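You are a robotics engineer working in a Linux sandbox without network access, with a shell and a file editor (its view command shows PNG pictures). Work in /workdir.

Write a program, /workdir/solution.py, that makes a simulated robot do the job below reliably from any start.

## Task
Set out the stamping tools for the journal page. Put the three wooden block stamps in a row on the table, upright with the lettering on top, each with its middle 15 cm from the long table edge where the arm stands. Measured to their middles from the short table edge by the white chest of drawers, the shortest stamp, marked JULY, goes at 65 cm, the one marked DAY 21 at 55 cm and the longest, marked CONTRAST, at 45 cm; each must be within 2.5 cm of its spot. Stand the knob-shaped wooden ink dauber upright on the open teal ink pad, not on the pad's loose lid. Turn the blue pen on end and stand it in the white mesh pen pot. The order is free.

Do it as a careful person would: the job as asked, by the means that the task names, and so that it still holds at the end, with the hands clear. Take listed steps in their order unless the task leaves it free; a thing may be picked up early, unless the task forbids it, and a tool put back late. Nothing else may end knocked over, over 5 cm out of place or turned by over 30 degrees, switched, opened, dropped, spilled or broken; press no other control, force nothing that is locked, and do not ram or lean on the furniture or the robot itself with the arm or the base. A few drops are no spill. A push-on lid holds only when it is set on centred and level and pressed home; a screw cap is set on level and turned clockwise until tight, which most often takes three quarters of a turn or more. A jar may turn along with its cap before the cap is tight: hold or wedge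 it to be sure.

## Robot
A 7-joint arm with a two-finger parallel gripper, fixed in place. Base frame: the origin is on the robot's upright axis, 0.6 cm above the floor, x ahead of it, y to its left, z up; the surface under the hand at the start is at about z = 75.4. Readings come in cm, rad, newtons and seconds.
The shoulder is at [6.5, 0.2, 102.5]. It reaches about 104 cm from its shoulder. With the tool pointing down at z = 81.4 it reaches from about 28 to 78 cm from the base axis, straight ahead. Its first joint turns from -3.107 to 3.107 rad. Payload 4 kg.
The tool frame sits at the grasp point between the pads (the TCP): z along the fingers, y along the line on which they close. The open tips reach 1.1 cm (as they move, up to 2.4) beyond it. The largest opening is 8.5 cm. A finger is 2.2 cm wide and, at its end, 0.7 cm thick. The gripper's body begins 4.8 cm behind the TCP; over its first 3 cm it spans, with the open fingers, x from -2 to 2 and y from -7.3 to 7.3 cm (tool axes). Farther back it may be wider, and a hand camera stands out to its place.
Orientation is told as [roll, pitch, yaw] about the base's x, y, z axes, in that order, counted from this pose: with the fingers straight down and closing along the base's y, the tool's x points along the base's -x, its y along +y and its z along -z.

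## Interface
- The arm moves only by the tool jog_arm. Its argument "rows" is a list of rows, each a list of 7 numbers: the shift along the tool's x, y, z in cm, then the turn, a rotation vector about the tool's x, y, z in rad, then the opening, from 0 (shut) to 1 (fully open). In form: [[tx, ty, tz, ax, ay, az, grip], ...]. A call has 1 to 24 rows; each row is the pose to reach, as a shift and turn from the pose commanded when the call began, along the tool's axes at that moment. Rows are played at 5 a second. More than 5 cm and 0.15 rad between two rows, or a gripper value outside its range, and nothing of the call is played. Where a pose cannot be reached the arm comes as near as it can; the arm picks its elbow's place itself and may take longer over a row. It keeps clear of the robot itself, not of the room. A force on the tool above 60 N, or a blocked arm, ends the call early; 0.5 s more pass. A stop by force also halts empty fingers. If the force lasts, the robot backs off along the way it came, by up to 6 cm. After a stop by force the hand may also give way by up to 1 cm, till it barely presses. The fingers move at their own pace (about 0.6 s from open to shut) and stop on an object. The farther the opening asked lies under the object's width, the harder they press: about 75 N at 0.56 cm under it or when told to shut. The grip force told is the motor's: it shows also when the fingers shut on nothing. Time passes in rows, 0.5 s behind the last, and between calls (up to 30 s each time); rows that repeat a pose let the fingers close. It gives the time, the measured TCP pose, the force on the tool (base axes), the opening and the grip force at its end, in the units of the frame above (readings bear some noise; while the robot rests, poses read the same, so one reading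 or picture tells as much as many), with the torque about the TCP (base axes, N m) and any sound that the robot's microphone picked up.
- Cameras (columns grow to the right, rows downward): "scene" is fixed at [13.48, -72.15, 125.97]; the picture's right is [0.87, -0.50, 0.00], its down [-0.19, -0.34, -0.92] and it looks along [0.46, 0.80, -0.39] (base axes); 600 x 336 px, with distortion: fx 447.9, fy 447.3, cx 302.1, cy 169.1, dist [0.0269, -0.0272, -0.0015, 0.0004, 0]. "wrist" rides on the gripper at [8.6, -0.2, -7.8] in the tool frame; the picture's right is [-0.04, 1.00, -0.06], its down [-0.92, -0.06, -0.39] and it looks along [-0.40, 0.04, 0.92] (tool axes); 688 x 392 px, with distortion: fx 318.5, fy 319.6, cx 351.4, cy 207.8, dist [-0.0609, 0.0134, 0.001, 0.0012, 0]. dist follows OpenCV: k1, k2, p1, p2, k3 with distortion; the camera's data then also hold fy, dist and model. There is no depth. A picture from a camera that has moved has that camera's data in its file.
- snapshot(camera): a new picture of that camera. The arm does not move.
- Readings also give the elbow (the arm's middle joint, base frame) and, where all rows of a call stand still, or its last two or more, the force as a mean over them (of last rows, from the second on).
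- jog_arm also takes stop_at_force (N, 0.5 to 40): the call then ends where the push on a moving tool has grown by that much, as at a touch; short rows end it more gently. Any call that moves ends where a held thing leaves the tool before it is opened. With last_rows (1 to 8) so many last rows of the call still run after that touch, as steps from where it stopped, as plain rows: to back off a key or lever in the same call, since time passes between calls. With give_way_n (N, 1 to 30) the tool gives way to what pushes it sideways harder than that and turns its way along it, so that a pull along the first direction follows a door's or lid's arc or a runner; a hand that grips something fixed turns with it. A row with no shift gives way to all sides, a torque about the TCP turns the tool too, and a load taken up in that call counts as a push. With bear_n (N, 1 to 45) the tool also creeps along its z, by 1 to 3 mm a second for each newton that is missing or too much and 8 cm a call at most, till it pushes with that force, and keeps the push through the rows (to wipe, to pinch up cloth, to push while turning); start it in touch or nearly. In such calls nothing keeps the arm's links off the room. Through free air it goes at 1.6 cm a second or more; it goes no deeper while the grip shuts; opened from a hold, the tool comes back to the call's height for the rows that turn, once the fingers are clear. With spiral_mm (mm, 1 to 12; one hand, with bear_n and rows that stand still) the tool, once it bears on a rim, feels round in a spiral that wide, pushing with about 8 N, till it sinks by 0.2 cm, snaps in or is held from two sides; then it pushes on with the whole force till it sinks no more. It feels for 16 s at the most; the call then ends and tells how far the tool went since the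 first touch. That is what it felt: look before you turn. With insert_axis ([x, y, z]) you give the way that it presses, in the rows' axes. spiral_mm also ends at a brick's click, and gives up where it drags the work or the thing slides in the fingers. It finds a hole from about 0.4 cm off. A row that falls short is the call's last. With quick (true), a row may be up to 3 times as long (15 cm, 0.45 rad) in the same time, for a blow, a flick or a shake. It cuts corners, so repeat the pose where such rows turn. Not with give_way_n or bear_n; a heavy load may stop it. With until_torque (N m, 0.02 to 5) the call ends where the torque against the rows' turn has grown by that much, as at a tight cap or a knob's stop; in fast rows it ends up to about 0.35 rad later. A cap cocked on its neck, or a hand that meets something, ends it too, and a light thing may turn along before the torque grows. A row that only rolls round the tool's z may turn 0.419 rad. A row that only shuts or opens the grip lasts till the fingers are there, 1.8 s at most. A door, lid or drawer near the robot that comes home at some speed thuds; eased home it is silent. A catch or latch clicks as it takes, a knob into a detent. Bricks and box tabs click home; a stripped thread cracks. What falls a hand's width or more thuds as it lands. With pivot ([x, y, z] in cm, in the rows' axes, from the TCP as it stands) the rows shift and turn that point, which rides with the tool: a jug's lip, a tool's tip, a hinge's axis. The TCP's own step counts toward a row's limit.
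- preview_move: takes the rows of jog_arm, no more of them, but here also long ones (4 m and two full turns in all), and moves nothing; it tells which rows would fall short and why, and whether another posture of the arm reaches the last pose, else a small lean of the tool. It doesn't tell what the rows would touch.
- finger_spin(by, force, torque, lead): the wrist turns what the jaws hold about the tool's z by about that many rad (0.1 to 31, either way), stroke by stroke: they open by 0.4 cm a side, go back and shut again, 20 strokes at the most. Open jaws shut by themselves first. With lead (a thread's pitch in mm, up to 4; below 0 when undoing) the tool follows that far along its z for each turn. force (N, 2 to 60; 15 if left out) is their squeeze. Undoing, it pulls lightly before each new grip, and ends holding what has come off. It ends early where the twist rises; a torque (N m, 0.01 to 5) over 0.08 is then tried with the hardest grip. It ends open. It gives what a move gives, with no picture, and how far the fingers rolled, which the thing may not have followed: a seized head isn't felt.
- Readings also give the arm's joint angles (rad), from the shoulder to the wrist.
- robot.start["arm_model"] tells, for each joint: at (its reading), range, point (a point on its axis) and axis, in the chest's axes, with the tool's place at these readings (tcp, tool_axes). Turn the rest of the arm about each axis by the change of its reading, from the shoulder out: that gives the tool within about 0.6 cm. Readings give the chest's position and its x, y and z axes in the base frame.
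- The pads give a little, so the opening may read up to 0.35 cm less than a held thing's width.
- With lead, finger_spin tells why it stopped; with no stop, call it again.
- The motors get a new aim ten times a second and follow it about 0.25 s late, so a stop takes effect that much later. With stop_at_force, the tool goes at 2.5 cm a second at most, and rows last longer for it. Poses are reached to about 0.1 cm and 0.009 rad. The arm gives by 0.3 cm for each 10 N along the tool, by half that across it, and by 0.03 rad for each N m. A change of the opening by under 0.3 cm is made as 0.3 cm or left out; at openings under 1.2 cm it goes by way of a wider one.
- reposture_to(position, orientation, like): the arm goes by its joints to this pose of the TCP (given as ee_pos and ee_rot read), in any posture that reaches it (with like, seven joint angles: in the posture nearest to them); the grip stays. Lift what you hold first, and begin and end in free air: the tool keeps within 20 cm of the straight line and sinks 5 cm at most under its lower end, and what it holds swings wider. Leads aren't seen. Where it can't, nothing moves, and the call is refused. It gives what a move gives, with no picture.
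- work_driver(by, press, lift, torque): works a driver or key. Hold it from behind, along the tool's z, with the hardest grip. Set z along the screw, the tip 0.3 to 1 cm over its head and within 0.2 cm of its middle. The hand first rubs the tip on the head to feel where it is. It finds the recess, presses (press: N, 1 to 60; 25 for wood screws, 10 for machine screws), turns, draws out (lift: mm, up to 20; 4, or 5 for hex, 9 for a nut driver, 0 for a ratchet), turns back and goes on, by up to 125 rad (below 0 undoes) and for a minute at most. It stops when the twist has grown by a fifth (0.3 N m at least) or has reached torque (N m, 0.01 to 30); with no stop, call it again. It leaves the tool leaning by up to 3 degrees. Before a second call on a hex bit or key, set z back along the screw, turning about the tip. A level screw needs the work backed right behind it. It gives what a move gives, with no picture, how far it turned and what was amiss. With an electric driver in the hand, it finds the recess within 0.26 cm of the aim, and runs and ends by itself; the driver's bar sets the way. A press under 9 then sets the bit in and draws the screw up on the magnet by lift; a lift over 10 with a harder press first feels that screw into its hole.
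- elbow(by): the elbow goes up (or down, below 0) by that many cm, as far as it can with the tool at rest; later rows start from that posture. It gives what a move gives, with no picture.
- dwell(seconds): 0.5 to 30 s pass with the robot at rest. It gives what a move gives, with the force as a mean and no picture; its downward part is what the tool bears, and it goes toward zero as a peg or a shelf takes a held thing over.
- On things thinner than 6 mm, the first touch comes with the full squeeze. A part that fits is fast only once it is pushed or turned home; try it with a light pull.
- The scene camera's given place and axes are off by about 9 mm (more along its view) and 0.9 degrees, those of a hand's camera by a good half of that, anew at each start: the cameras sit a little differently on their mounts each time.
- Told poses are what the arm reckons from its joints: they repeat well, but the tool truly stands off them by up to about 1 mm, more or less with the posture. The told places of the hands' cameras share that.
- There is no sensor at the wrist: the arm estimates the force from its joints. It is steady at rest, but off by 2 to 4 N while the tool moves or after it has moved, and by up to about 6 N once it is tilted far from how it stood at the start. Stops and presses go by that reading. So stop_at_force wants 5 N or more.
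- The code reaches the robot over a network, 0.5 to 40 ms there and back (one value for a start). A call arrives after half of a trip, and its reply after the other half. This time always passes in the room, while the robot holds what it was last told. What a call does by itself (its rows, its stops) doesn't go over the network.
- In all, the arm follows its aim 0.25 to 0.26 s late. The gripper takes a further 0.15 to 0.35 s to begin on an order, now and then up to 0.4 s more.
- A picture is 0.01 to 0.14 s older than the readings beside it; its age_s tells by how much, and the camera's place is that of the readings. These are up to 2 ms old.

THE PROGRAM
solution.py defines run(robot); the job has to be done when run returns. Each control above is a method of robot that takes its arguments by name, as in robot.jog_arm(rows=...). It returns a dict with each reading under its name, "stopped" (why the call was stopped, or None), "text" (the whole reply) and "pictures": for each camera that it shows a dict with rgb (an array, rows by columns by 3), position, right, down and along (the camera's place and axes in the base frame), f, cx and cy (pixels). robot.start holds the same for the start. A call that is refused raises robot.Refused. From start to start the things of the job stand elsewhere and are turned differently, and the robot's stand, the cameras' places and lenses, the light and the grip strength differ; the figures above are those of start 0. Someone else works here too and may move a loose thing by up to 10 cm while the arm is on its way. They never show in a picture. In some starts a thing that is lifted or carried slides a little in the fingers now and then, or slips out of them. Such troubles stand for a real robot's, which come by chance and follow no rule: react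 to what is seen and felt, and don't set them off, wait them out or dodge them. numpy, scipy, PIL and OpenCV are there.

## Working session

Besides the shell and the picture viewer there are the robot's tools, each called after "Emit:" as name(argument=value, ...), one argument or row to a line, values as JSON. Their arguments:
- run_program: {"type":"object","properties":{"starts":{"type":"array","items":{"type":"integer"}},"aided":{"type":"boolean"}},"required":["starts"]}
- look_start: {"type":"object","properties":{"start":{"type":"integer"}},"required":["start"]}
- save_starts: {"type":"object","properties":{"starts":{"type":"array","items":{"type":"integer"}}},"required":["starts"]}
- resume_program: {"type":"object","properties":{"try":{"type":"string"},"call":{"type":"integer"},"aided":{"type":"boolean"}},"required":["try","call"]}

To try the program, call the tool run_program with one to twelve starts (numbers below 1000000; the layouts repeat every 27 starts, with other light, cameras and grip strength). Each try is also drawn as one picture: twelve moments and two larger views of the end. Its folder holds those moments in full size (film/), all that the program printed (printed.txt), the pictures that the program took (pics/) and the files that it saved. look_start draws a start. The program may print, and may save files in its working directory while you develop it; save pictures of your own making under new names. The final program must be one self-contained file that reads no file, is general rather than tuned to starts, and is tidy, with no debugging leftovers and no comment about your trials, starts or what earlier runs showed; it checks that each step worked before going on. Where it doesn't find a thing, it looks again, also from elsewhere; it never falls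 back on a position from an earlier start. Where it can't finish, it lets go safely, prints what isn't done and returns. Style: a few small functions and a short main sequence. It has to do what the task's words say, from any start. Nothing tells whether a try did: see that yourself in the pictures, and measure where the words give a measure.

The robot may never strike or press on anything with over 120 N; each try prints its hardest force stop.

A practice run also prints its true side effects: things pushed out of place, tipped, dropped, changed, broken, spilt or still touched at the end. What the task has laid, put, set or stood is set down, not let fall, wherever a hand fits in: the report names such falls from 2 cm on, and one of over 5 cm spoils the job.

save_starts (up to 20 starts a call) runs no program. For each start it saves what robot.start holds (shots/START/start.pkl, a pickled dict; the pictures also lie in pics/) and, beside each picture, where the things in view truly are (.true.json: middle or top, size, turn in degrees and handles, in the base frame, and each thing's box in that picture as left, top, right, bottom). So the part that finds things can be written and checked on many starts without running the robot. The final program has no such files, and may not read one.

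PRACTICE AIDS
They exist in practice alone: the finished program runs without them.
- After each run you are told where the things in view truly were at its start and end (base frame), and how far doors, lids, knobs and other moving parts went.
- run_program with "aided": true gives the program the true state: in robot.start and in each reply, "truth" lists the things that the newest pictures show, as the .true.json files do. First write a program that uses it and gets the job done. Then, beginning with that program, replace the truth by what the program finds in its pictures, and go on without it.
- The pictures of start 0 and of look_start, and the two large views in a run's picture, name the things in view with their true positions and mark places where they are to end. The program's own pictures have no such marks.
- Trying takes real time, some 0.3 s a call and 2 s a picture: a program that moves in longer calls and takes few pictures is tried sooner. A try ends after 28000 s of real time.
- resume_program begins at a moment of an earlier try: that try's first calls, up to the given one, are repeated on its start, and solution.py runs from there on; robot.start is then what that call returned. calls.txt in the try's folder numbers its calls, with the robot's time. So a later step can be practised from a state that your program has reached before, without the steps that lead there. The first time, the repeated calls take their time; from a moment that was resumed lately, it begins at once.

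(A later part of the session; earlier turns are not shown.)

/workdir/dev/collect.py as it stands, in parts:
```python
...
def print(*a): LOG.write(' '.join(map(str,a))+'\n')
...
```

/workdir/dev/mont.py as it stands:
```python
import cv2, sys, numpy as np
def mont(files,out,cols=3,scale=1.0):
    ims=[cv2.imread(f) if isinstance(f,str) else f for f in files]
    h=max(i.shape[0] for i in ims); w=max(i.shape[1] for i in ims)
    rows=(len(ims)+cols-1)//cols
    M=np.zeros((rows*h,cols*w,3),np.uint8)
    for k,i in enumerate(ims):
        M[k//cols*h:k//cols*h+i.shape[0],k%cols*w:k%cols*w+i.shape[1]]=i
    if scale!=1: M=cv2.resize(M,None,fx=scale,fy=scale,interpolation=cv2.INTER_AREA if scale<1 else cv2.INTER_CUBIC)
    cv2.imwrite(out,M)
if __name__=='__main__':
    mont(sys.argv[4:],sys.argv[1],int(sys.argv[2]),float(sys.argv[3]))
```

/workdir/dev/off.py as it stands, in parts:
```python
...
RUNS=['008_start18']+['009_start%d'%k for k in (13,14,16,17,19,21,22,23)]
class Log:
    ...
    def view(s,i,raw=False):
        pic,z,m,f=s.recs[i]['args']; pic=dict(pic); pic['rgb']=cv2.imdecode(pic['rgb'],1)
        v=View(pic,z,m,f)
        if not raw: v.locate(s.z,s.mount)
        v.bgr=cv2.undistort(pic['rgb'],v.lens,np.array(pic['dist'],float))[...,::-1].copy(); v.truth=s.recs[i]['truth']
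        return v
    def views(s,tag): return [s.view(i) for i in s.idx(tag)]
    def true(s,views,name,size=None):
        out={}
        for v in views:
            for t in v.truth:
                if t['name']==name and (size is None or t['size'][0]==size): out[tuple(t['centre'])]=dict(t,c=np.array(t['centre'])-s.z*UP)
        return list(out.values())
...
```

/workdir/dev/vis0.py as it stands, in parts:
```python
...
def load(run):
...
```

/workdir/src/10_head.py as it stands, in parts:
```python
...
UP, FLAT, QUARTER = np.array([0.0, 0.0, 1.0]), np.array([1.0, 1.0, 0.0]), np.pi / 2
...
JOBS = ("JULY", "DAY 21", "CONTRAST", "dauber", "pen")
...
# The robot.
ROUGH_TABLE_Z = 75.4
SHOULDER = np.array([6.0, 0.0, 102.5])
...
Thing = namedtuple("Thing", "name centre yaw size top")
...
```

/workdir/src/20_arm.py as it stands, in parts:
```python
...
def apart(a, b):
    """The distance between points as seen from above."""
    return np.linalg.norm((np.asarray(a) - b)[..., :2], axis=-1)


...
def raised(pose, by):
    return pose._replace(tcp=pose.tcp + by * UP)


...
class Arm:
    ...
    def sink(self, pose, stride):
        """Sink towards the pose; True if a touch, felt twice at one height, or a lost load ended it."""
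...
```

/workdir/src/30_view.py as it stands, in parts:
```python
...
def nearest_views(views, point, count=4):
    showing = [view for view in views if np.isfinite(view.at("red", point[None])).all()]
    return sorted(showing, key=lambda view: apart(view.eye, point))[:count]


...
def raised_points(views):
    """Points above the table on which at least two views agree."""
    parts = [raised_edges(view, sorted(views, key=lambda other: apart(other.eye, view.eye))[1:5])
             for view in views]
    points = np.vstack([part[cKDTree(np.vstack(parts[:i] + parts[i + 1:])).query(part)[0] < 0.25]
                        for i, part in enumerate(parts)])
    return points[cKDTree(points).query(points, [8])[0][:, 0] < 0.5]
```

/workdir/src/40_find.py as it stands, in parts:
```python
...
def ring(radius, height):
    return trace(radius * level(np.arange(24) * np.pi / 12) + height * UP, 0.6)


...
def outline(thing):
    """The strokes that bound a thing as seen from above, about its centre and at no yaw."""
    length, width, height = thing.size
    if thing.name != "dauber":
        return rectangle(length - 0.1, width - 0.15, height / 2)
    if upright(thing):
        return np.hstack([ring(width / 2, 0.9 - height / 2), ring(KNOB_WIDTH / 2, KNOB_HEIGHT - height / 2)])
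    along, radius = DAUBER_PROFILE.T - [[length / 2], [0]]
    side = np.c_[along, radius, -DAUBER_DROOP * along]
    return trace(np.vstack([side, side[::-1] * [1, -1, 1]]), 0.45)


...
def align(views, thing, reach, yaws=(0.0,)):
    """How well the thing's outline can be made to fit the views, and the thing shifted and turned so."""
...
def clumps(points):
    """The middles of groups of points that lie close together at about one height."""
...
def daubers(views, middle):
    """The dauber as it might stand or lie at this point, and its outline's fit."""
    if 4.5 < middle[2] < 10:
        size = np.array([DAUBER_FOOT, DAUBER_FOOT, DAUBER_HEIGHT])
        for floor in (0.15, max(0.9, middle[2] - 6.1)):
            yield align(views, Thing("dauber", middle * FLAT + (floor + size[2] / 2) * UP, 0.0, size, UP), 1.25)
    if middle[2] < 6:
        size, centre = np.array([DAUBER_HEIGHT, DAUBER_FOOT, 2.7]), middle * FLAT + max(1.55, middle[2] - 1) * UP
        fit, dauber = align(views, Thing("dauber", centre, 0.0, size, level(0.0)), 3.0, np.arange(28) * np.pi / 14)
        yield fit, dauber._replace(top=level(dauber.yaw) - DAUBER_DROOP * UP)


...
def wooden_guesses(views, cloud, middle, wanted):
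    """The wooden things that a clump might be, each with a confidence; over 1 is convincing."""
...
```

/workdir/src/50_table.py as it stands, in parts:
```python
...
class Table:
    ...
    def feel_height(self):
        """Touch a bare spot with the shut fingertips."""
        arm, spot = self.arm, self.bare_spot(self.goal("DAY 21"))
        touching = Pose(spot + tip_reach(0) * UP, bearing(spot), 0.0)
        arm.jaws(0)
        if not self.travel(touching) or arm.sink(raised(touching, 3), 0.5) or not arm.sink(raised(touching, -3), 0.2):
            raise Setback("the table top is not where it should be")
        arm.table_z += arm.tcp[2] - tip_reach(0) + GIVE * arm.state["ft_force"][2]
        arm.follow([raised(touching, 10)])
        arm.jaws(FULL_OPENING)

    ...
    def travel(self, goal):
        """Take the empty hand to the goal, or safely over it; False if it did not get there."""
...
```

View /workdir/runs/012_start13/film.png

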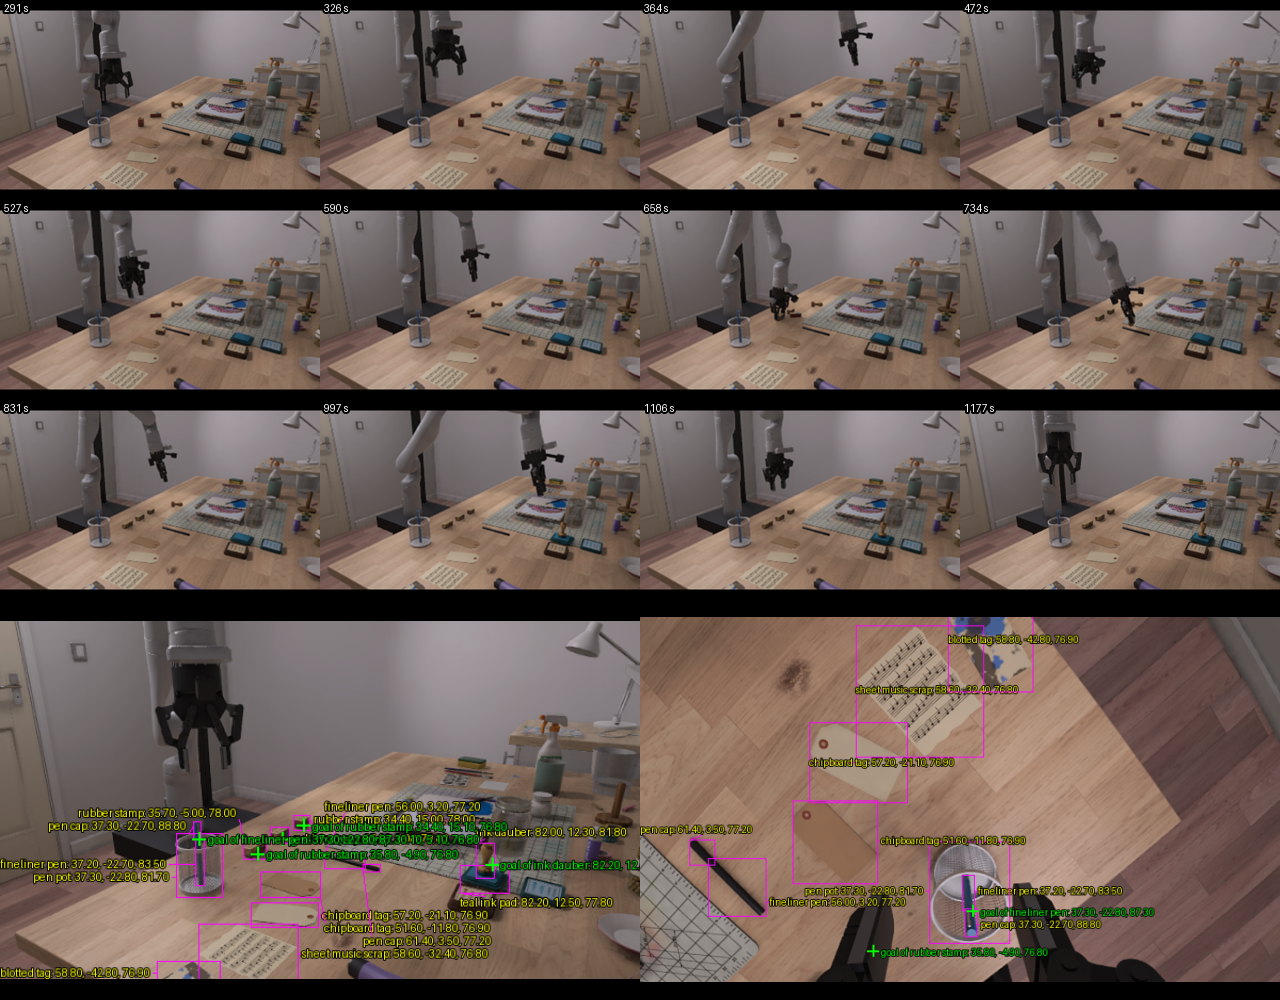

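```bash
cd /workdir && cat >> dev/off.py <<'E'
import re
def looks(run):
    L=Log(run); out=[]
    for line in open(f'/workdir/runs/{run}/notes.txt'):
        m=re.match(r'LOOK v(\d+):(\d+) cpu\d+ \[ \[(.*?)\] (.*?)\] ->',line)
        if m: out.append((list(range(int(m[1]),int(m[2]))),np.array(m[3].split(),float),m[4],line))
    return L,out
E
cat > dev/t23.py <<'E'
from off import *
import off, json
zs=[]
for f in sorted(glob.glob('/workdir/shots/*/pics/*scene.true.json')):
    d=json.load(open(f)); d=d if isinstance(d,list) else d.get('things',d)
    for t in d:
        if t['name']=='craft table front strip': zs.append(t['top'][2])
print(sorted(zs))
sets=[]
for run in ['010_start24','010_start25','012_start13']:
    L,ls=looks(run)
    for idx,spot,name,line in ls:
        if name=='dauber':
            vs=[L.view(i) for i in idx]; T=L.true(vs,'ink dauber')
            if T and T[0]['tilt']<5: sets.append((run,vs,T[0]['c']))
for run in RUNS:
    L=Log(run)
    for t in dict.fromkeys(r['tag'] for r in L.recs):
        if t!='survey' and len(L.idx(t))==5 and ('dauber' in t or 'pad' in t):
            vs=L.views(t); T=L.true(vs,'ink dauber')
            if T and T[0]['tilt']<5 and apart(vs[-1].eye,T[0]['c'])<8: sets.append((run+t,vs,T[0]['c']))
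print(len(sets))
size=np.array([3.2,3.2,6.6])
for fr,fh,kr,kh in [(1.6,0.9,1.175,5.3),(1.6,1.2,1.175,5.3),(1.6,1.2,1.175,5.5),(1.6,1.1,1.2,5.5),(1.63,1.0,1.175,5.5),(1.6,1.25,1.175,5.6)]:
    off.outline=lambda th:np.hstack([ring(fr,fh-3.3),ring(kr,kh-3.3)])
    E=[];F=[]
    for run,vs,c in sets:
        f,t=align(nearest_views(vs,c),Thing('dauber',c+[0.2,0.1,0.2],0.0,size,UP),0.5); E.append(t.centre-c);F.append(f)
    E=np.array(E); print((fr,fh,kr,kh),'z',E[:,2],'xy',abs(E[:,:2]).max().round(2),'fit',np.mean(F).round(3),np.min(F).round(2))
print(np.array([c[2] for _,_,c in sets]))
E
cd dev; python t23.py
```

```text
[75.0, 75.2, 75.3, 75.3, 75.4, 75.4, 75.5, 75.7, 75.8, 75.9, 75.9, 76.0, 76.0, 76.3, 76.3, 76.4, 76.5, 76.6, 76.8, 76.8, 76.8, 76.8, 76.8, 76.9, 77.0]
19
(1.6, 0.9, 1.175, 5.3) z [ 0.2   0.28  0.28  0.04  0.08  0.2   0.2   0.28  0.64  0.12  0.12  0.    0.24 -0.04  0.12 -0.04  0.08  0.4   0.08] xy 0.19 fit 0.577 0.41
(1.6, 1.2, 1.175, 5.3) z [ 0.04  0.16  0.12  0.    0.32  0.04  0.08  0.04  0.32  0.2   0.04 -0.08  0.08 -0.04 -0.08 -0.12  0.12  0.28  0.04] xy 0.19 fit 0.57 0.37
(1.6, 1.2, 1.175, 5.5) z [ 0.    0.04  0.   -0.12 -0.2  -0.04 -0.04  0.04  0.44  0.   -0.12 -0.24  0.   -0.24 -0.2  -0.2  -0.04  0.12 -0.16] xy 0.19 fit 0.576 0.41
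(1.6, 1.1, 1.2, 5.5) z [-0.08  0.04 -0.08 -0.16 -0.2  -0.04 -0.04  0.    0.2  -0.16 -0.04 -0.28  0.   -0.24 -0.12 -0.32 -0.12  0.12 -0.24] xy 0.17 fit 0.579 0.42
(1.63, 1.0, 1.175, 5.5) z [-0.04  0.08  0.08 -0.16 -0.12  0.04  0.08  0.16  0.44  0.    0.   -0.2   0.04 -0.24  0.12 -0.32 -0.08  0.16 -0.28] xy 0.17 fit 0.584 0.4
(1.6, 1.25, 1.175, 5.6) z [-0.08 -0.04  0.   -0.24 -0.28 -0.12 -0.12  0.04  0.4  -0.08 -0.16 -0.36 -0.12 -0.32 -0.16 -0.32 -0.16  0.04 -0.24] xy 0.19 fit 0.576 0.41
[3.54 5.04 5.04 3.65 5.05 5.05 3.27 4.97 4.97 3.6  5.   3.6  3.6  3.6  3.6  3.6  3.6  3.6  3.5 ]
```

```bash
cd /workdir && sed -i 's/ring(width \/ 2, 0.9 - height \/ 2)/ring(width \/ 2, 1.2 - height \/ 2)/' src/40_find.py && sed -i 's/^ROUGH_TABLE_Z = 75.4/ROUGH_TABLE_Z = 76.0  # Only until the table top has been felt./' src/10_head.py && python - <<'E'
p='src/50_table.py'; s=open(p).read()
s=s.replace('''        if not self.travel(touching) or arm.sink(raised(touching, 3), 0.5) or not arm.sink(raised(touching, -3), 0.2):
''','''        hovering = self.travel(raised(touching, 16)) and not arm.sink(raised(touching, 3), 0.5)
        if not (hovering and arm.sink(raised(touching, -3), 0.2)):
''')
open(p,'w').write(s)
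E
grep SURVEY runs/012_start13/notes.txt | head -1; cat > dev/t24.py <<'E'
from off import *
import off
# all guesses with confidence>0.6 in all looks of the given runs, marking true/false
NAMES={'JULY':('rubber stamp',4.0),'DAY 21':('rubber stamp',5.0),'CONTRAST':('rubber stamp',5.8),'dauber':('ink dauber',None)}
for run in sys.argv[1:]:
    L,ls=looks(run)
    for idx,spot,name,line in [(range(31),0,'survey','')]+ls:
        if name in('pen','pot'): continue
        vs=[L.view(i) for i in idx]; cloud=raised_points(vs)
        for middle in clumps(cloud):
            near = nearest_views(vs, middle)
            if len(near) > 1 and apart(near[0].eye, middle) < 0.55 * near[0].eye[2]:
                for conf,th in wooden_guesses(near,cloud,middle,JOBS):
                    T=L.true(vs,*NAMES[th.name]); ok=any(apart(t['c'],th.centre)<1 for t in T)
                    if (not ok and conf>0.65) or (ok and 0.5<conf<1.3): print(run,idx[0],name,'TRUE ' if ok else 'FALSE',round(conf,2),th.name,th.centre,th.top,flush=True)
E
cd dev; export OMP_NUM_THREADS=1 OPENCV_FOR_THREADS_NUM=1; python t24.py 012_start13
```

```text
SURVEY <pad c[82.42 12.56  0.78] y1.56 h1.6 top[0. 0. 1.]> <DAY 21 c[71.17  2.35  1.22] y4.89 h2.4 top[0. 0. 1.]> <dauber c[40.64 32.95  1.03] y0.81 h2.7 top[ 0.69  0.72 -0.09]> <CONTRAST c[81.51  1.57  0.72] y1.69 h2.4 top[ 0.99  0.12 -0.  ]>
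012_start13 0 survey TRUE  1.04 JULY [40.26 -0.76  1.83] [-0.33  0.95 -0.  ]
012_start13 0 survey FALSE 0.67 JULY [70.76 35.62  1.14] [-0. -0. -1.]
012_start13 0 survey FALSE 0.82 dauber [63.22 35.21  1.99] [-0.96 -0.28 -0.09]
012_start13 0 survey FALSE 0.82 dauber [63.23 35.21  1.99] [-0.96 -0.28 -0.09]
012_start13 0 survey FALSE 0.8 JULY [39.79 13.03  0.99] [-0.68  0.73  0.  ]
012_start13 0 survey FALSE 0.99 DAY 21 [39.4  12.72  0.99] [-0.67  0.74  0.  ]
012_start13 0 survey TRUE  1.16 CONTRAST [39.04 12.59  0.99] [-0.68  0.73  0.  ]
012_start13 0 survey FALSE 0.82 dauber [84.88  1.7   1.31] [ 0.19 -0.98 -0.09]
012_start13 0 survey FALSE 0.76 JULY [81.1   2.    0.71] [ 1.    0.07 -0.  ]
012_start13 0 survey FALSE 0.79 DAY 21 [81.03  2.44  0.71] [ 0.98  0.19 -0.  ]
012_start13 0 survey FALSE 0.89 CONTRAST [81.11  1.94  0.71] [ 0.99  0.15 -0.  ]
012_start13 0 survey FALSE 0.76 dauber [84.94  1.74  1.35] [ 0.25 -0.97 -0.09]
012_start13 31 JULY TRUE  1.25 JULY [40.11 -0.85  1.81] [-0.39  0.92 -0.  ]
012_start13 31 JULY FALSE 0.91 JULY [38.53 11.84  0.85] [-0.68  0.73  0.  ]
012_start13 31 JULY FALSE 1.04 DAY 21 [39.63 12.84  0.85] [-0.69  0.72  0.  ]
012_start13 31 JULY FALSE 0.92 dauber [40.2  11.9   1.31] [ 0.8   0.6  -0.09]
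012_start13 45 JULY FALSE 0.86 JULY [38.55 11.86  0.93] [-0.73  0.69  0.  ]
012_start13 45 JULY FALSE 1.25 DAY 21 [39.45 12.72  0.93] [-0.69  0.73  0.  ]
012_start13 57 DAY 21 FALSE 0.93 JULY [38.52 11.81  0.93] [-0.66  0.75  0.  ]
012_start13 57 DAY 21 FALSE 1.21 DAY 21 [39.44 12.68  0.93] [-0.69  0.72  0.  ]
012_start13 57 DAY 21 TRUE  1.21 CONTRAST [39.07 12.56  0.93] [-0.69  0.73  0.  ]
012_start13 57 DAY 21 FALSE 0.65 dauber [40.71 11.8   1.31] [ 0.57  0.82 -0.09]
012_start13 57 DAY 21 FALSE 0.91 JULY [38.52 11.82  0.76] [-0.66  0.75  0.  ]
012_start13 57 DAY 21 FALSE 0.86 DAY 21 [38.66 11.98  0.76] [-0.69  0.73  0.  ]
012_start13 57 DAY 21 TRUE  0.79 CONTRAST [38.78 12.37  0.76] [-0.69  0.73  0.  ]
012_start13 62 CONTRAST FALSE 0.78 dauber [41.5  31.51  1.98] [-0.54 -0.84 -0.09]
012_start13 62 CONTRAST FALSE 1.09 JULY [39.79 13.01  0.91] [-0.69  0.72  0.  ]
012_start13 62 CONTRAST FALSE 1.28 DAY 21 [39.42 12.68  0.91] [-0.69  0.73  0.  ]
012_start13 76 CONTRAST FALSE 0.71 dauber [ 38.65 -26.15   6.57] [0. 0. 1.]
012_start13 76 CONTRAST FALSE 0.97 dauber [ 33.97 -23.68   6.68] [0. 0. 1.]
012_start13 76 CONTRAST FALSE 0.7 dauber [ 37.95 -26.09   6.89] [0. 0. 1.]
012_start13 76 CONTRAST FALSE 0.71 dauber [35.16 -4.7   1.59] [ 0.    1.   -0.09]
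012_start13 86 pad FALSE 0.68 DAY 21 [80.98  2.79  0.84] [ 0.99  0.12 -0.  ]
012_start13 86 pad FALSE 0.78 dauber [84.8   1.57  1.11] [ 0.25 -0.97 -0.09]
012_start13 93 dauber FALSE 0.79 dauber [82.92  4.82  1.63] [-0.91 -0.41 -0.09]
012_start13 98 pad FALSE 0.73 dauber [80.97  1.2   1.35] [-0.23  0.97 -0.09]
012_start13 106 dauber FALSE 0.68 dauber [85.3   1.72  1.59] [ 0.21 -0.98 -0.09]
012_start13 106 dauber FALSE 0.84 JULY [81.08  2.3   0.73] [ 1.    0.06 -0.  ]
012_start13 106 dauber FALSE 0.86 DAY 21 [81.12  2.14  0.73] [ 1.   0.1 -0. ]
012_start13 106 dauber FALSE 0.8 dauber [84.85  1.65  1.39] [ 0.16 -0.99 -0.09]
012_start13 106 dauber FALSE 0.68 dauber [85.29  1.73  1.59] [ 0.21 -0.98 -0.09]
012_start13 126 CONTRAST FALSE 0.86 dauber [ 33.93 -23.67   6.6 ] [0. 0. 1.]
012_start13 131 dauber FALSE 0.71 dauber [80.96  0.92  1.51] [-0.08 -1.   -0.09]
012_start13 131 dauber FALSE 0.73 dauber [80.98  1.35  1.47] [-0.25  0.97 -0.09]
012_start13 131 dauber FALSE 0.65 dauber [84.57  1.48  1.67] [ 0.21 -0.98 -0.09]
```

```bash
cd /workdir && sed -i 's/    if 4.5 < middle\[2\] < 10:/    if 4.5 < middle[2] < 8.9:/' src/40_find.py && cat src/*.py dev/wrap.py > solution.py && cat > dev/sum.py <<'E'
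import sys,re,pickle,numpy as np,glob
for d in sys.argv[1:]:
    N=open(d+'/notes.txt').read().split('\n')
    ev=[l[:150] for l in N if 'SETBACK' in l or 'False' in l or (l.startswith('LOOK') and '-> None' in l) or 'REFUSED' in l]
    odd=[l[4:].split(' p[')[0]+' '+l.split("] [")[-1][:120] for l in N if l.startswith('    #') and "['" in l and 'changed by as much' not in l]
    F=max(np.linalg.norm(eval(m)) for l in N for m in re.findall(r' f(\[.*?\])',l))
    print(d,'looks',sum(l.startswith('LOOK') for l in N),'moves',sum(l.startswith('PLAN_MOVE') for l in N),'surveys',sum(l.startswith('SURVEY') for l in N),'rep',sum(' rep ' in l for l in N),'Fmax %.0f'%F,N[-2],'|',open(d+'/printed.txt').read().strip().replace('\n',' / '))
    for l in ev+odd: print('    ',l)
E
python dev/sum.py runs/012_start13
```

```text
runs/012_start13 looks 19 moves 7 surveys 2 rep 5 Fmax 4 cpu 426.599407403 MB 674 | All is set out.
```

Emit:
run_program(
  starts=[26,27,28,29,30,31,32,33],
  aided=true,
)

```text
start 26: the program ran to its end; ended at 969 s after 541 calls; force stops 0; side effects: none; picture: runs/013_start26/film.png
truly, at the start (base frame, cm): rubber stamp middle [69.9, -27.6, 77.2], turned -41.0 degrees; craft table front strip top [34.8, 31.3, 75.9], turned -91.0 degrees; rubber stamp middle [71.9, -4.7, 77.2], turned -86.0 degrees; rubber stamp middle [72.2, -14.2, 77.2], turned -98.0 degrees; ink dauber middle [51.5, 11.0, 79.5], turned 42.0 degrees; teal ink pad middle [84.1, 4.3, 77.0], turned 174.0 degrees; fineliner pen middle [57.7, -6.2, 76.4], turned 92.0 degrees; pen pot middle [43.8, -30.1, 80.8], turned 33.0 degrees
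truly, at the end (base frame, cm): rubber stamp middle [36.8, 11.1, 77.2], turned 88.0 degrees; craft table front strip top [34.8, 31.3, 75.9], turned -91.0 degrees; rubber stamp middle [36.4, 1.1, 77.2], turned -92.0 degrees; rubber stamp middle [36.4, -8.9, 77.2], turned -91.0 degrees; ink dauber middle [84.1, 4.1, 81.0], turned -86.0 degrees; teal ink pad middle [84.2, 4.3, 77.0], turned 174.0 degrees; fineliner pen middle [43.7, -29.9, 82.6], turned 0.0 degrees; pen pot middle [43.8, -30.1, 80.8], turned 33.0 degrees; pen cap middle [43.8, -30.0, 88.0], turned 0.0 degrees; chipboard tag middle [59.5, -24.5, 76.0], turned -109.0 degrees; chipboard tag middle [55.2, -16.6, 76.0], turned -83.0 degrees; sheet music scrap middle [56.6, -38.3, 76.0], its own corners [[50.7, -33.4, 76.0], [50.4, -42.9, 76.0], [62.5, -43.1, 76.0], [62.7, -33.7, 76.0]], 100% lying open; blotted tag middle [58.3, -48.8, 76.0], turned -95.0 degrees; fineliner pen middle [57.2, -2.5, 76.4], turned 87.0 degrees; pen cap middle [62.6, -2.8, 76.4], turned 87.0 degrees
truly, parts that move: white paint lid turns from 0 (shut) to 150 (open) degrees: -0 at the start, -0 to -0 on the way, -0 at the end; orange paint lid turns from 0 (shut) to 150 (open) degrees: -0 at the start, -0 to -0 on the way, -0 at the end; blue paint lid turns from 0 (shut) to 150 (open) degrees: 125 at the start, 125 to 125 on the way, 125 at the end; mint paint lid turns from 0 (shut) to 150 (open) degrees: -0 at the start, -0 to -0 on the way, -0 at the end; teal paint lid turns from 0 (shut) to 150 (open) degrees: -0 at the start, -0 to -0 on the way, -0 at the end; yellow paint lid turns from 0 (shut) to 150 (open) degrees: -0 at the start, -0 to -0 on the way, -0 at the end; journal cover turns from 180 (shut) to 0 (open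) degrees: 0.1 at the start, 0.1 to 0.1 on the way, 0.1 at the end; heat tool switch turns from -12 (shut) to 12 (open) degrees: -12 at the start, -12 to -12 on the way, -12 at the end
dauber: it was lost on the way; looking again
All is set out.

start 27: the program ran to its end; ended at 1444 s after 853 calls; force stops 0; side effects: none; picture: runs/013_start27/film.png
truly, at the start (base frame, cm): rubber stamp middle [76.5, -16.5, 76.6], turned -36.0 degrees; craft table front strip top [36.4, 39.1, 75.4], turned -86.0 degrees; rubber stamp middle [76.5, 6.6, 76.6], turned -81.0 degrees; rubber stamp middle [77.6, -2.9, 76.6], turned -93.0 degrees; ink dauber middle [59.2, 14.1, 79.0], turned 38.0 degrees; teal ink pad middle [87.9, 16.6, 76.4], turned 179.0 degrees; fineliner pen middle [62.5, 3.8, 75.9], turned 97.0 degrees; pen pot middle [48.2, -22.2, 80.3], turned -25.0 degrees
truly, at the end (base frame, cm): rubber stamp middle [40.2, 19.3, 76.6], turned 94.0 degrees; craft table front strip top [36.4, 39.1, 75.4], turned -86.0 degrees; rubber stamp middle [40.9, 9.2, 76.6], turned 93.0 degrees; rubber stamp middle [41.4, -0.7, 76.6], turned -87.0 degrees; ink dauber middle [87.9, 16.6, 80.4], turned -77.0 degrees; teal ink pad middle [88.0, 16.6, 76.4], turned 179.0 degrees; fineliner pen middle [48.1, -22.0, 82.1], turned 11.0 degrees; pen pot middle [48.2, -22.2, 80.3], turned -25.0 degrees; pen cap middle [48.2, -21.9, 87.4], turned 11.0 degrees; chipboard tag middle [61.8, -15.9, 75.5], turned -80.0 degrees; sheet music scrap middle [64.2, -28.3, 75.4], its own corners [[57.9, -23.9, 75.4], [58.4, -33.4, 75.4], [70.5, -32.5, 75.4], [69.9, -23.2, 75.4]], 100% lying open; chipboard tag middle [60.8, -6.4, 75.5], turned -116.0 degrees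; fineliner pen middle [61.7, 7.4, 75.9], turned 92.0 degrees; pen cap middle [67.1, 7.6, 75.9], turned 92.0 degrees
truly, parts that move: white paint lid turns from 0 (shut) to 150 (open) degrees: -0 at the start, -0 to -0 on the way, -0 at the end; orange paint lid turns from 0 (shut) to 150 (open) degrees: -0 at the start, -0 to -0 on the way, -0 at the end; blue paint lid turns from 0 (shut) to 150 (open) degrees: 125 at the start, 125 to 125 on the way, 125 at the end; mint paint lid turns from 0 (shut) to 150 (open) degrees: -0 at the start, -0 to -0 on the way, -0 at the end; heat tool switch turns from -12 (shut) to 12 (open) degrees: -12 at the start, -12 to -12 on the way, -12 at the end; teal paint lid turns from 0 (shut) to 150 (open) degrees: -0 at the start, -0 to -0 on the way, -0 at the end; yellow paint lid turns from 0 (shut) to 150 (open) degrees: -0 at the start, -0 to -0 on the way, -0 at the end; lilac paint lid turns from 0 (shut) to 150 (open) degrees: -0 at the start, -0 to -0 on the way, -0 at the end
DAY 21: it was lost on the way; looking again
DAY 21: it was lost on the way; looking again
dauber: it was lost on the way; looking again
DAY 21: it was lost on the way; looking again
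All is set out.

start 28: the program ran to its end; ended at 1043 s after 610 calls; force stops 0; side effects: none; picture: runs/013_start28/film.png
truly, at the start (base frame, cm): rubber stamp middle [69.9, -1.5, 76.5], turned -34.0 degrees; craft table front strip top [27.8, 52.6, 75.3], turned -84.0 degrees; rubber stamp middle [69.1, 21.5, 76.5], turned -79.0 degrees; rubber stamp middle [70.5, 12.1, 76.5], turned -91.0 degrees; ink dauber middle [58.2, 39.6, 78.9], turned 107.0 degrees; teal ink pad middle [80.1, 32.0, 76.3], turned -179.0 degrees; fineliner pen middle [55.1, 18.3, 75.7], turned 99.0 degrees; pen pot middle [35.8, -10.7, 80.2], turned -106.0 degrees; chipboard tag middle [50.8, 10.4, 75.3], turned -63.0 degrees; fineliner pen middle [54.3, 21.8, 75.7], turned 94.0 degrees
truly, at the end (base frame, cm): rubber stamp middle [32.2, 32.9, 76.5], turned 96.0 degrees; craft table front strip top [27.8, 52.6, 75.3], turned -84.0 degrees; rubber stamp middle [33.4, 22.8, 76.5], turned 96.0 degrees; rubber stamp middle [34.3, 12.9, 76.5], turned -84.0 degrees; ink dauber middle [79.9, 31.7, 80.3], turned 70.0 degrees; teal ink pad middle [80.2, 32.0, 76.3], turned -179.0 degrees; fineliner pen middle [35.8, -10.6, 81.9], turned 1.0 degrees; pen pot middle [35.8, -10.7, 80.2], turned -106.0 degrees; pen cap middle [35.8, -10.6, 87.3], turned 1.0 degrees; sheet music scrap middle [58.1, -13.7, 75.3], its own corners [[51.6, -9.6, 75.3], [52.5, -19.1, 75.3], [64.5, -17.8, 75.3], [63.6, -8.4, 75.3]], 100% lying open; blotted tag middle [65.2, -22.9, 75.3], turned -78.0 degrees; chipboard tag middle [60.8, 2.6, 75.3], turned -53.0 degrees; chipboard tag middle [50.9, 10.4, 75.3], turned -63.0 degrees; heat tool middle [85.8, -11.2, 77.6], turned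 171.0 degrees
truly, parts that move: white paint lid turns from 0 (shut) to 150 (open) degrees: -0 at the start, -0 to -0 on the way, -0 at the end; orange paint lid turns from 0 (shut) to 150 (open) degrees: -0 at the start, -0 to -0 on the way, -0 at the end; blue paint lid turns from 0 (shut) to 150 (open) degrees: 125 at the start, 125 to 125 on the way, 125 at the end; heat tool switch turns from -12 (shut) to 12 (open) degrees: -12 at the start, -12 to -12 on the way, -12 at the end; pale blue paint lid turns from 0 (shut) to 150 (open) degrees: -0 at the start, -0 to -0 on the way, -0 at the end; coral paint lid turns from 0 (shut) to 150 (open) degrees: -0 at the start, -0 to -0 on the way, -0 at the end; lilac paint lid turns from 0 (shut) to 150 (open) degrees: -0 at the start, -0 to -0 on the way, -0 at the end; rust paint lid turns from 0 (shut) to 150 (open) degrees: -0 at the start, -0 to -0 on the way, -0 at the end
DAY 21: it was lost on the way; looking again
DAY 21: it was lost on the way; looking again
CONTRAST: it was lost on the way; looking again
pen: it was lost on the way; looking again
All is set out.

start 29: the program did not end by itself; ended at 202 s after 118 calls; force stops 0; side effects: none; picture: runs/013_start29/film.png
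truly, at the start (base frame, cm): rubber stamp middle [67.9, -40.1, 76.3], turned -47.0 degrees; craft table front strip top [38.3, 21.7, 75.0], turned -97.0 degrees; rubber stamp middle [72.0, -17.5, 76.3], turned -92.0 degrees; rubber stamp middle [71.4, -27.0, 76.3], turned -104.0 degrees; ink dauber middle [71.4, -1.0, 78.6], turned 126.0 degrees; teal ink pad middle [85.0, -9.6, 76.1], turned 169.0 degrees; fineliner pen middle [57.7, -17.7, 75.5], turned 86.0 degrees; pen pot middle [28.9, -55.0, 79.9], turned 120.0 degrees; fineliner pen middle [57.6, -14.0, 75.5], turned 81.0 degrees; chipboard tag middle [51.7, -35.5, 75.1], turned -148.0 degrees; chipboard tag middle [60.9, -27.6, 75.1], turned -73.0 degrees; pen cap middle [63.0, -17.9, 75.5], turned 86.0 degrees; pen cap middle [62.9, -14.7, 75.5], turned 81.0 degrees
truly, at the end (base frame, cm): rubber stamp middle [67.9, -40.1, 76.3], turned -47.0 degrees; rubber stamp middle [72.0, -17.5, 76.3], turned -92.0 degrees; rubber stamp middle [71.4, -27.0, 76.3], turned -104.0 degrees; ink dauber middle [71.4, -1.0, 78.6], turned 126.0 degrees; teal ink pad middle [85.0, -9.6, 76.1], turned 169.0 degrees; fineliner pen middle [57.7, -17.7, 75.5], turned 86.0 degrees; pen pot middle [28.9, -55.0, 79.9], turned 120.0 degrees; chipboard tag middle [60.9, -27.6, 75.1], turned -73.0 degrees; chipboard tag middle [51.7, -35.5, 75.1], turned -148.0 degrees; sheet music scrap middle [53.7, -49.5, 75.1], its own corners [[48.3, -44.1, 75.1], [47.1, -53.6, 75.1], [59.1, -54.9, 75.1], [60.2, -45.5, 75.1]], 100% lying open; pen cap middle [63.0, -17.9, 75.5], turned 86.0 degrees; heat tool switch middle [82.4, -53.4, 80.0], turned to -12.0 degrees (shut -12.0, open 12.0); pen cap middle [62.9, -14.7, 75.5], turned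 81.0 degrees; heat tool middle [81.3, -53.0, 77.4], turned 158.0 degrees; fineliner pen middle [57.6, -14.0, 75.5], turned 81.0 degrees; blotted tag middle [51.3, -59.2, 75.1], turned -93.0 degrees
truly, parts that move: white paint lid turns from 0 (shut) to 150 (open) degrees: -0 at the start, -0 to -0 on the way, -0 at the end; orange paint lid turns from 0 (shut) to 150 (open) degrees: -0 at the start, -0 to -0 on the way, -0 at the end; blue paint lid turns from 0 (shut) to 150 (open) degrees: 125 at the start, 125 to 125 on the way, 125 at the end; mint paint lid turns from 0 (shut) to 150 (open) degrees: -0 at the start, -0 to -0 on the way, -0 at the end; teal paint lid turns from 0 (shut) to 150 (open) degrees: -0 at the start, -0 to -0 on the way, -0 at the end; yellow paint lid turns from 0 (shut) to 150 (open) degrees: -0 at the start, -0 to -0 on the way, -0 at the end; heat tool switch turns from -12 (shut) to 12 (open) degrees: -12 at the start, -12 to -12 on the way, -12 at the end; pale blue paint lid turns from 0 (shut) to 150 (open) degrees: -0 at the start, -0 to -0 on the way, -0 at the end

start 30: the program ran to its end; ended at 859 s after 503 calls; force stops 0; side effects: none; picture: runs/013_start30/film.png
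truly, at the start (base frame, cm): rubber stamp middle [71.1, -23.4, 77.6], turned -39.0 degrees; craft table front strip top [33.9, 34.1, 76.3], turned -89.0 degrees; rubber stamp middle [72.3, -0.4, 77.6], turned -84.0 degrees; rubber stamp middle [73.0, -9.9, 77.6], turned -96.0 degrees; ink dauber middle [69.6, 8.7, 79.9], turned 120.0 degrees; teal ink pad middle [84.2, 9.0, 77.3], turned 176.0 degrees; fineliner pen middle [58.1, -2.5, 76.8], turned 94.0 degrees; pen pot middle [44.8, -39.9, 81.2], turned 48.0 degrees; white paint lid middle [54.5, 33.5, 78.3], turned to -0.0 degrees (shut 0.0, open 150.0); orange paint lid middle [54.4, 36.4, 78.3], turned to -0.0 degrees (shut 0.0, open 150.0); blue paint lid middle [56.5, 39.5, 79.1], turned to 125.0 degrees (shut 0.0, open 150.0); mint paint lid middle [54.2, 42.4, 78.3], turned to -0.0 degrees (shut 0.0, open 150.0); bright paint strip middle [54.4, 40.9, 77.4], turned -89.0 degrees
truly, at the end (base frame, cm): rubber stamp middle [36.4, 14.3, 77.6], turned 91.0 degrees; craft table front strip top [33.9, 34.1, 76.3], turned -89.0 degrees; rubber stamp middle [36.6, 4.1, 77.6], turned 91.0 degrees; rubber stamp middle [36.6, -5.8, 77.6], turned -89.0 degrees; ink dauber middle [69.6, 8.7, 79.9], turned 120.0 degrees; teal ink pad middle [84.2, 9.0, 77.3], turned 176.0 degrees; fineliner pen middle [44.5, -39.7, 83.0], turned 1.0 degrees; pen pot middle [44.8, -39.9, 81.2], turned 48.0 degrees; pen cap middle [44.6, -39.7, 88.3], turned 1.0 degrees; chipboard tag middle [55.3, -19.6, 76.4], turned -81.0 degrees; sheet music scrap middle [58.3, -34.6, 76.3], its own corners [[52.2, -29.9, 76.3], [52.2, -39.4, 76.3], [64.3, -39.2, 76.3], [64.2, -29.8, 76.3]], 100% lying open; chipboard tag middle [55.1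, -12.4, 76.4], turned -95.0 degrees; blotted tag middle [59.0, -44.6, 76.4], turned -83.0 degrees; fineliner pen middle [57.6, 1.2, 76.8], turned 89.0 degrees; pen cap middle [62.9, 1.1, 76.8], turned 89.0 degrees
truly, parts that move: white paint lid turns from 0 (shut) to 150 (open) degrees: -0 at the start, -0 to -0 on the way, -0 at the end; orange paint lid turns from 0 (shut) to 150 (open) degrees: -0 at the start, -0 to -0 on the way, -0 at the end; blue paint lid turns from 0 (shut) to 150 (open) degrees: 125 at the start, 125 to 125 on the way, 125 at the end; mint paint lid turns from 0 (shut) to 150 (open) degrees: -0 at the start, -0 to -0 on the way, -0 at the end; teal paint lid turns from 0 (shut) to 150 (open) degrees: -0 at the start, -0 to -0 on the way, -0 at the end; yellow paint lid turns from 0 (shut) to 150 (open) degrees: -0 at the start, -0 to -0 on the way, -0 at the end; journal cover turns from 180 (shut) to 0 (open) degrees: 0.1 at the start, 0.1 to 0.1 on the way, 0.1 at the end; heat tool switch turns from -12 (shut) to 12 (open) degrees: -12 at the start, -12 to -12 on the way, -12 at the end
JULY: it has moved; looking again
Not done: dauber, as the fingers cannot get at it

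start 31: the program did not end by itself; ended at 106 s after 95 calls; force stops 0; side effects: none; picture: runs/013_start31/film.png
truly, at the start (base frame, cm): rubber stamp middle [73.1, -22.0, 78.0], turned -35.0 degrees; craft table front strip top [32.0, 32.8, 76.8], turned -85.0 degrees; rubber stamp middle [72.7, 1.0, 78.0], turned -80.0 degrees; rubber stamp middle [74.0, -8.4, 78.0], turned -92.0 degrees; ink dauber middle [52.6, 17.5, 80.3], turned -179.0 degrees; teal ink pad middle [83.9, 11.3, 77.8], turned -180.0 degrees; fineliner pen middle [58.7, -2.0, 77.2], turned 98.0 degrees; pen pot middle [43.8, -44.6, 81.6], turned 118.0 degrees
truly, at the end (base frame, cm): rubber stamp middle [73.1, -22.0, 78.0], turned -35.0 degrees; craft table front strip top [32.0, 32.8, 76.8], turned -85.0 degrees; rubber stamp middle [72.7, 1.0, 78.0], turned -80.0 degrees; rubber stamp middle [74.0, -8.4, 78.0], turned -92.0 degrees; ink dauber middle [52.6, 17.5, 80.3], turned -179.0 degrees; teal ink pad middle [83.9, 11.3, 77.8], turned -180.0 degrees; fineliner pen middle [58.7, -2.0, 77.2], turned 98.0 degrees; pen pot middle [43.8, -44.6, 81.6], turned 118.0 degrees; sheet music scrap middle [61.1, -34.1, 76.8], its own corners [[54.7, -29.8, 76.8], [55.4, -39.3, 76.8], [67.4, -38.2, 76.8], [66.7, -28.8, 76.8]], 100% lying open; blotted tag middle [59.0, -45.2, 76.8], turned -87.0 degrees; heat tool switch middle [90.0, -32.2, 81.7], turned to -12.0 degrees (shut -12.0, open 12.0); chipboard tag middle [55.9, -22.5, 76.8], turned -87.0 degrees; heat tool middle [88.9, -32.0, 79.1], turned 170.0 degrees; chipboard tag middle [55.7, -11.4, 76.8], turned -79.0 degrees
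truly, parts that move: white paint lid turns from 0 (shut) to 150 (open) degrees: -0 at the start, -0 to -0 on the way, -0 at the end; orange paint lid turns from 0 (shut) to 150 (open) degrees: -0 at the start, -0 to -0 on the way, -0 at the end; blue paint lid turns from 0 (shut) to 150 (open) degrees: 125 at the start, 125 to 125 on the way, 125 at the end; mint paint lid turns from 0 (shut) to 150 (open) degrees: -0 at the start, -0 to -0 on the way, -0 at the end; teal paint lid turns from 0 (shut) to 150 (open) degrees: -0 at the start, -0 to -0 on the way, -0 at the end; yellow paint lid turns from 0 (shut) to 150 (open) degrees: -0 at the start, -0 to -0 on the way, -0 at the end; heat tool switch turns from -12 (shut) to 12 (open) degrees: -12 at the start, -12 to -12 on the way, -12 at the end; lilac paint lid turns from 0 (shut) to 150 (open) degrees: -0 at the start, -0 to -0 on the way, -0 at the end

start 32: the program ran to its end; ended at 775 s after 440 calls; force stops 0; side effects: none; picture: runs/013_start32/film.png
truly, at the start (base frame, cm): rubber stamp middle [66.0, -33.8, 77.7], turned -45.0 degrees; craft table front strip top [34.9, 27.3, 76.5], turned -95.0 degrees; rubber stamp middle [69.5, -11.0, 77.7], turned -90.0 degrees; rubber stamp middle [69.2, -20.5, 77.7], turned -102.0 degrees; ink dauber middle [50.1, 12.5, 80.1], turned 6.0 degrees; teal ink pad middle [82.3, -2.8, 77.5], turned 170.0 degrees; fineliner pen middle [55.2, -11.6, 76.9], turned 88.0 degrees; pen pot middle [35.7, -35.6, 81.4], turned -97.0 degrees; fineliner pen middle [55.0, -7.9, 76.9], turned 83.0 degrees; pen cap middle [60.3, -8.5, 76.9], turned 83.0 degrees; chipboard tag middle [54.1, -20.6, 76.6], turned -101.0 degrees; pen cap middle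 [60.5, -11.7, 76.9], turned 88.0 degrees
truly, at the end (base frame, cm): rubber stamp middle [35.4, 7.0, 77.7], turned -95.0 degrees; craft table front strip top [34.9, 27.3, 76.5], turned -95.0 degrees; rubber stamp middle [34.6, -2.9, 77.7], turned -94.0 degrees; rubber stamp middle [33.7, -12.8, 77.7], turned -95.0 degrees; ink dauber middle [82.3, -2.9, 81.5], turned -12.0 degrees; teal ink pad middle [82.4, -2.8, 77.5], turned 170.0 degrees; fineliner pen middle [35.7, -35.5, 83.2], turned -12.0 degrees; pen pot middle [35.7, -35.6, 81.4], turned -97.0 degrees; pen cap middle [35.7, -35.5, 88.5], turned -12.0 degrees; chipboard tag middle [52.2, -26.8, 76.6], turned -98.0 degrees; chipboard tag middle [54.1, -20.6, 76.6], turned -101.0 degrees; sheet music scrap middle [52.0, -43.5, 76.5], its own corners [[46.5, -38.3, 76.5], [45.5, -47.7, 76.5], [57.6, -48.7, 76.5], [58.4, -39.3, 76.5]], 100% lying open; fineliner pen middle [55.0, -7.9, 76.9], turned 83.0 degrees; pen cap middle [60.3, -8.5, 76.9], turned 83.0 degrees; blotted tag middle [54.1, -52.7, 76.6], turned -89.0 degrees
truly, parts that move: white paint lid turns from 0 (shut) to 150 (open) degrees: -0 at the start, -0 to -0 on the way, -0 at the end; orange paint lid turns from 0 (shut) to 150 (open) degrees: -0 at the start, -0 to -0 on the way, -0 at the end; blue paint lid turns from 0 (shut) to 150 (open) degrees: 125 at the start, 125 to 125 on the way, 125 at the end; mint paint lid turns from 0 (shut) to 150 (open) degrees: -0 at the start, -0 to -0 on the way, -0 at the end; teal paint lid turns from 0 (shut) to 150 (open) degrees: -0 at the start, -0 to -0 on the way, -0 at the end; yellow paint lid turns from 0 (shut) to 150 (open) degrees: -0 at the start, -0 to -0 on the way, -0 at the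 end; heat tool switch turns from -12 (shut) to 12 (open) degrees: -12 at the start, -12 to -12 on the way, -12 at the end; journal cover turns from 180 (shut) to 0 (open) degrees: 0.1 at the start, 0.1 to 0.1 on the way, 0.1 at the end
All is set out.

start 33: the program ran to its end; ended at 1525 s after 897 calls; force stops 0; side effects: none; picture: runs/013_start33/film.png
truly, at the start (base frame, cm): rubber stamp middle [71.9, -20.4, 77.1], turned -34.0 degrees; craft table front strip top [29.6, 33.5, 75.9], turned -84.0 degrees; rubber stamp middle [71.0, 2.7, 77.1], turned -79.0 degrees; rubber stamp middle [72.5, -6.7, 77.1], turned -91.0 degrees; ink dauber middle [63.8, 19.4, 79.5], turned 49.0 degrees; teal ink pad middle [81.9, 13.1, 76.9], turned -179.0 degrees; fineliner pen middle [57.0, -0.7, 76.3], turned 99.0 degrees; pen pot middle [30.8, -27.4, 80.8], turned -130.0 degrees
truly, at the end (base frame, cm): rubber stamp middle [34.0, 13.8, 77.1], turned 96.0 degrees; craft table front strip top [29.6, 33.5, 75.9], turned -84.0 degrees; rubber stamp middle [35.0, 3.7, 77.1], turned 95.0 degrees; rubber stamp middle [36.0, -6.0, 77.1], turned -84.0 degrees; ink dauber middle [49.0, -29.3, 79.2], turned 54.0 degrees; teal ink pad middle [81.9, 13.1, 76.9], turned -179.0 degrees; fineliner pen middle [30.7, -27.5, 82.6], turned -27.0 degrees; pen pot middle [30.8, -27.4, 80.8], turned -130.0 degrees; pen cap middle [30.8, -27.6, 87.9], turned -27.0 degrees; chipboard tag middle [54.9, -19.1, 76.0], turned -73.0 degrees; sheet music scrap middle [60.1, -32.7, 75.9], its own corners [[53.6, -28.6, 75.9], [54.5, -38.0, 75.9], [66.6, -36.7, 75.9], [65.6, -27.3, 75.9]], 100% lying open; chipboard tag middle [60.9, -10.2, 76.0], turned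 -72.0 degrees; fineliner pen middle [56.2, 2.9, 76.3], turned 94.0 degrees; pen cap middle [61.5, 3.3, 76.3], turned 94.0 degrees
truly, parts that move: white paint lid turns from 0 (shut) to 150 (open) degrees: -0 at the start, -0 to -0 on the way, -0 at the end; journal cover turns from 180 (shut) to 0 (open) degrees: 0.1 at the start, 0.1 to 0.1 on the way, 0.1 at the end; orange paint lid turns from 0 (shut) to 150 (open) degrees: -0 at the start, -0 to -0 on the way, -0 at the end; blue paint lid turns from 0 (shut) to 150 (open) degrees: 125 at the start, 125 to 125 on the way, 125 at the end; mint paint lid turns from 0 (shut) to 150 (open) degrees: -0 at the start, -0 to -0 on the way, -0 at the end; teal paint lid turns from 0 (shut) to 150 (open) degrees: -0 at the start, -0 to -0 on the way, -0 at the end; yellow paint lid turns from 0 (shut) to 150 (open) degrees: -0 at the start, -0 to -0 on the way, -0 at the end; heat tool switch turns from -12 (shut) to 12 (open) degrees: -12 at the start, -12 to -12 on the way, -12 at the end
DAY 21: it has moved; looking again
Not done: dauber, as it would not go to its place
```

```bash
cd /workdir; python dev/sum.py runs/013_start{26,27,28,30,32,33} | cut -c1-230; cat runs/013_start29/printed.txt runs/013_start31/printed.txt; tail -2 runs/013_start29/notes.txt | cut -c1-200; cat /sys/fs/cgroup/memory.events /sys/fs/cgroup/memory.max 2>/dev/null; dmesg 2>/dev/null | tail -5; ls -la --time-style=full-iso runs/013_start*/notes.txt runs/013_start*/solution.py | awk '{print $7,$9}'
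```

```text
runs/013_start26 looks 22 moves 7 surveys 2 rep 3 Fmax 5 cpu 412.007352683 MB 645 | dauber: it was lost on the way; looking again / All is set out.
     DELIVER v79:79 cpu0  -> False 
     DELIVER v79:79 cpu0  -> False 
     MOVE SETBACK it was lost on the way
     #278 jog t507.0 'stopped in row 23: the held thing left the tool; the commanded pose is now the measured one']
runs/013_start27 looks 37 moves 13 surveys 2 rep 6 Fmax 6 cpu 544.782585968 MB 679 | DAY 21: it was lost on the way; looking again / DAY 21: it was lost on the way; looking again / dauber: it was lost on the way; looking again / D
     DELIVER v50:50 cpu0  -> False 
     DELIVER v50:50 cpu0  -> False 
     MOVE SETBACK it was lost on the way
     DELIVER v62:62 cpu0  -> False 
     DELIVER v62:62 cpu0  -> False 
     MOVE SETBACK it was lost on the way
     DELIVER v105:105 cpu0  -> False 
     DELIVER v105:105 cpu0  -> False 
     MOVE SETBACK it was lost on the way
     LOOK v162:167 cpu10 [ [40.77  9.28  1.22] DAY 21] -> None 
     LOOK v167:172 cpu8 [ [52.36 12.38  1.22] DAY 21] -> None 
     DELIVER v198:198 cpu0  -> False 
     DELIVER v198:198 cpu0  -> False 
     MOVE SETBACK it was lost on the way
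     #176 jog t323.1 'stopped in row 6: the held thing left the tool; the commanded pose is now the measured one']
     #218 jog t397.8 'stopped in row 11: the held thing left the tool; the commanded pose is now the measured one']
     #379 jog t681.4 'stopped in row 10: the held thing left the tool; the commanded pose is now the measured one']
runs/013_start28 looks 24 moves 10 surveys 2 rep 4 Fmax 5 cpu 379.166423902 MB 645 | DAY 21: it was lost on the way; looking again / DAY 21: it was lost on the way; looking again / CONTRAST: it was lost on the way; looking again /
     DELIVER v50:50 cpu0  -> False 
     DELIVER v50:50 cpu0  -> False 
     MOVE SETBACK it was lost on the way
     DELIVER v57:57 cpu0  -> False 
     DELIVER v57:57 cpu0  -> False 
     MOVE SETBACK it was lost on the way
     DELIVER v88:88 cpu0  -> False 
     DELIVER v88:88 cpu0  -> False 
     MOVE SETBACK it was lost on the way
     DELIVER v130:130 cpu0  -> False 
     DELIVER v130:130 cpu0  -> False 
     MOVE SETBACK it was lost on the way
     #175 jog t318.3 'stopped in row 20: the held thing left the tool; the commanded pose is now the measured one']
     #204 jog t376.9 'stopped in row 24: the held thing left the tool; the commanded pose is now the measured one']
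     #321 jog t580.5 'stopped in row 23: the held thing left the tool; the commanded pose is now the measured one']
     #468 jog t819.8 'stopped in row 6: the held thing left the tool; the commanded pose is now the measured one']
runs/013_start30 looks 21 moves 8 surveys 2 rep 3 Fmax 5 cpu 362.383240932 MB 630 | JULY: it has moved; looking again / Not done: dauber, as the fingers cannot get at it
     STILL_THERE v37:37 cpu0  -> False fit 0.14
     MOVE SETBACK it has moved
     PLAN_MOVE SETBACK the fingers cannot get at it
     PLAN_MOVE SETBACK the fingers cannot get at it
runs/013_start32 looks 17 moves 5 surveys 2 rep 4 Fmax 6 cpu 341.763121749 MB 633 | All is set out.
runs/013_start33 looks 38 moves 16 surveys 2 rep 3 Fmax 5 cpu 601.150660033 MB 695 | DAY 21: it has moved; looking again / Not done: dauber, as it would not go to its place
     STILL_THERE v49:49 cpu0  -> False fit 0.11
     MOVE SETBACK it has moved
    #113 jog t198.4 p[64.31, -29.96, 93.15] f[0.3, 0.4, -0.9] o8.52 ff0.1 j[-0.5, 0.7, -0.1, 1.3, 0.1, 0.8, -0.2] 
    #116 jog t201.1 p[63.01, -37.61, 93.03] f[-0.2, 1.6, -2.2] o8.52 ff0.1 j[-0.6, 0.7, -0.1, 1.2, 0.1, 0.9, -0.0] 
00:48:37.597159644 runs/013_start26/notes.txt
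00:22:37.371306036 runs/013_start26/solution.py
00:55:37.353177349 runs/013_start27/notes.txt
00:22:58.094222728 runs/013_start27/solution.py
00:48:09.589158463 runs/013_start28/notes.txt
00:22:56.812381491 runs/013_start28/solution.py
00:34:10.953123091 runs/013_start29/notes.txt
00:22:58.749937457 runs/013_start29/solution.py
00:46:22.545153948 runs/013_start30/notes.txt
00:22:40.112603287 runs/013_start30/solution.py
00:24:05.545097556 runs/013_start31/notes.txt
00:22:39.358723137 runs/013_start31/solution.py
00:45:11.713150961 runs/013_start32/notes.txt
00:22:40.084844747 runs/013_start32/solution.py
00:58:19.845184203 runs/013_start33/notes.txt
00:22:59.336505727 runs/013_start33/solution.py
```

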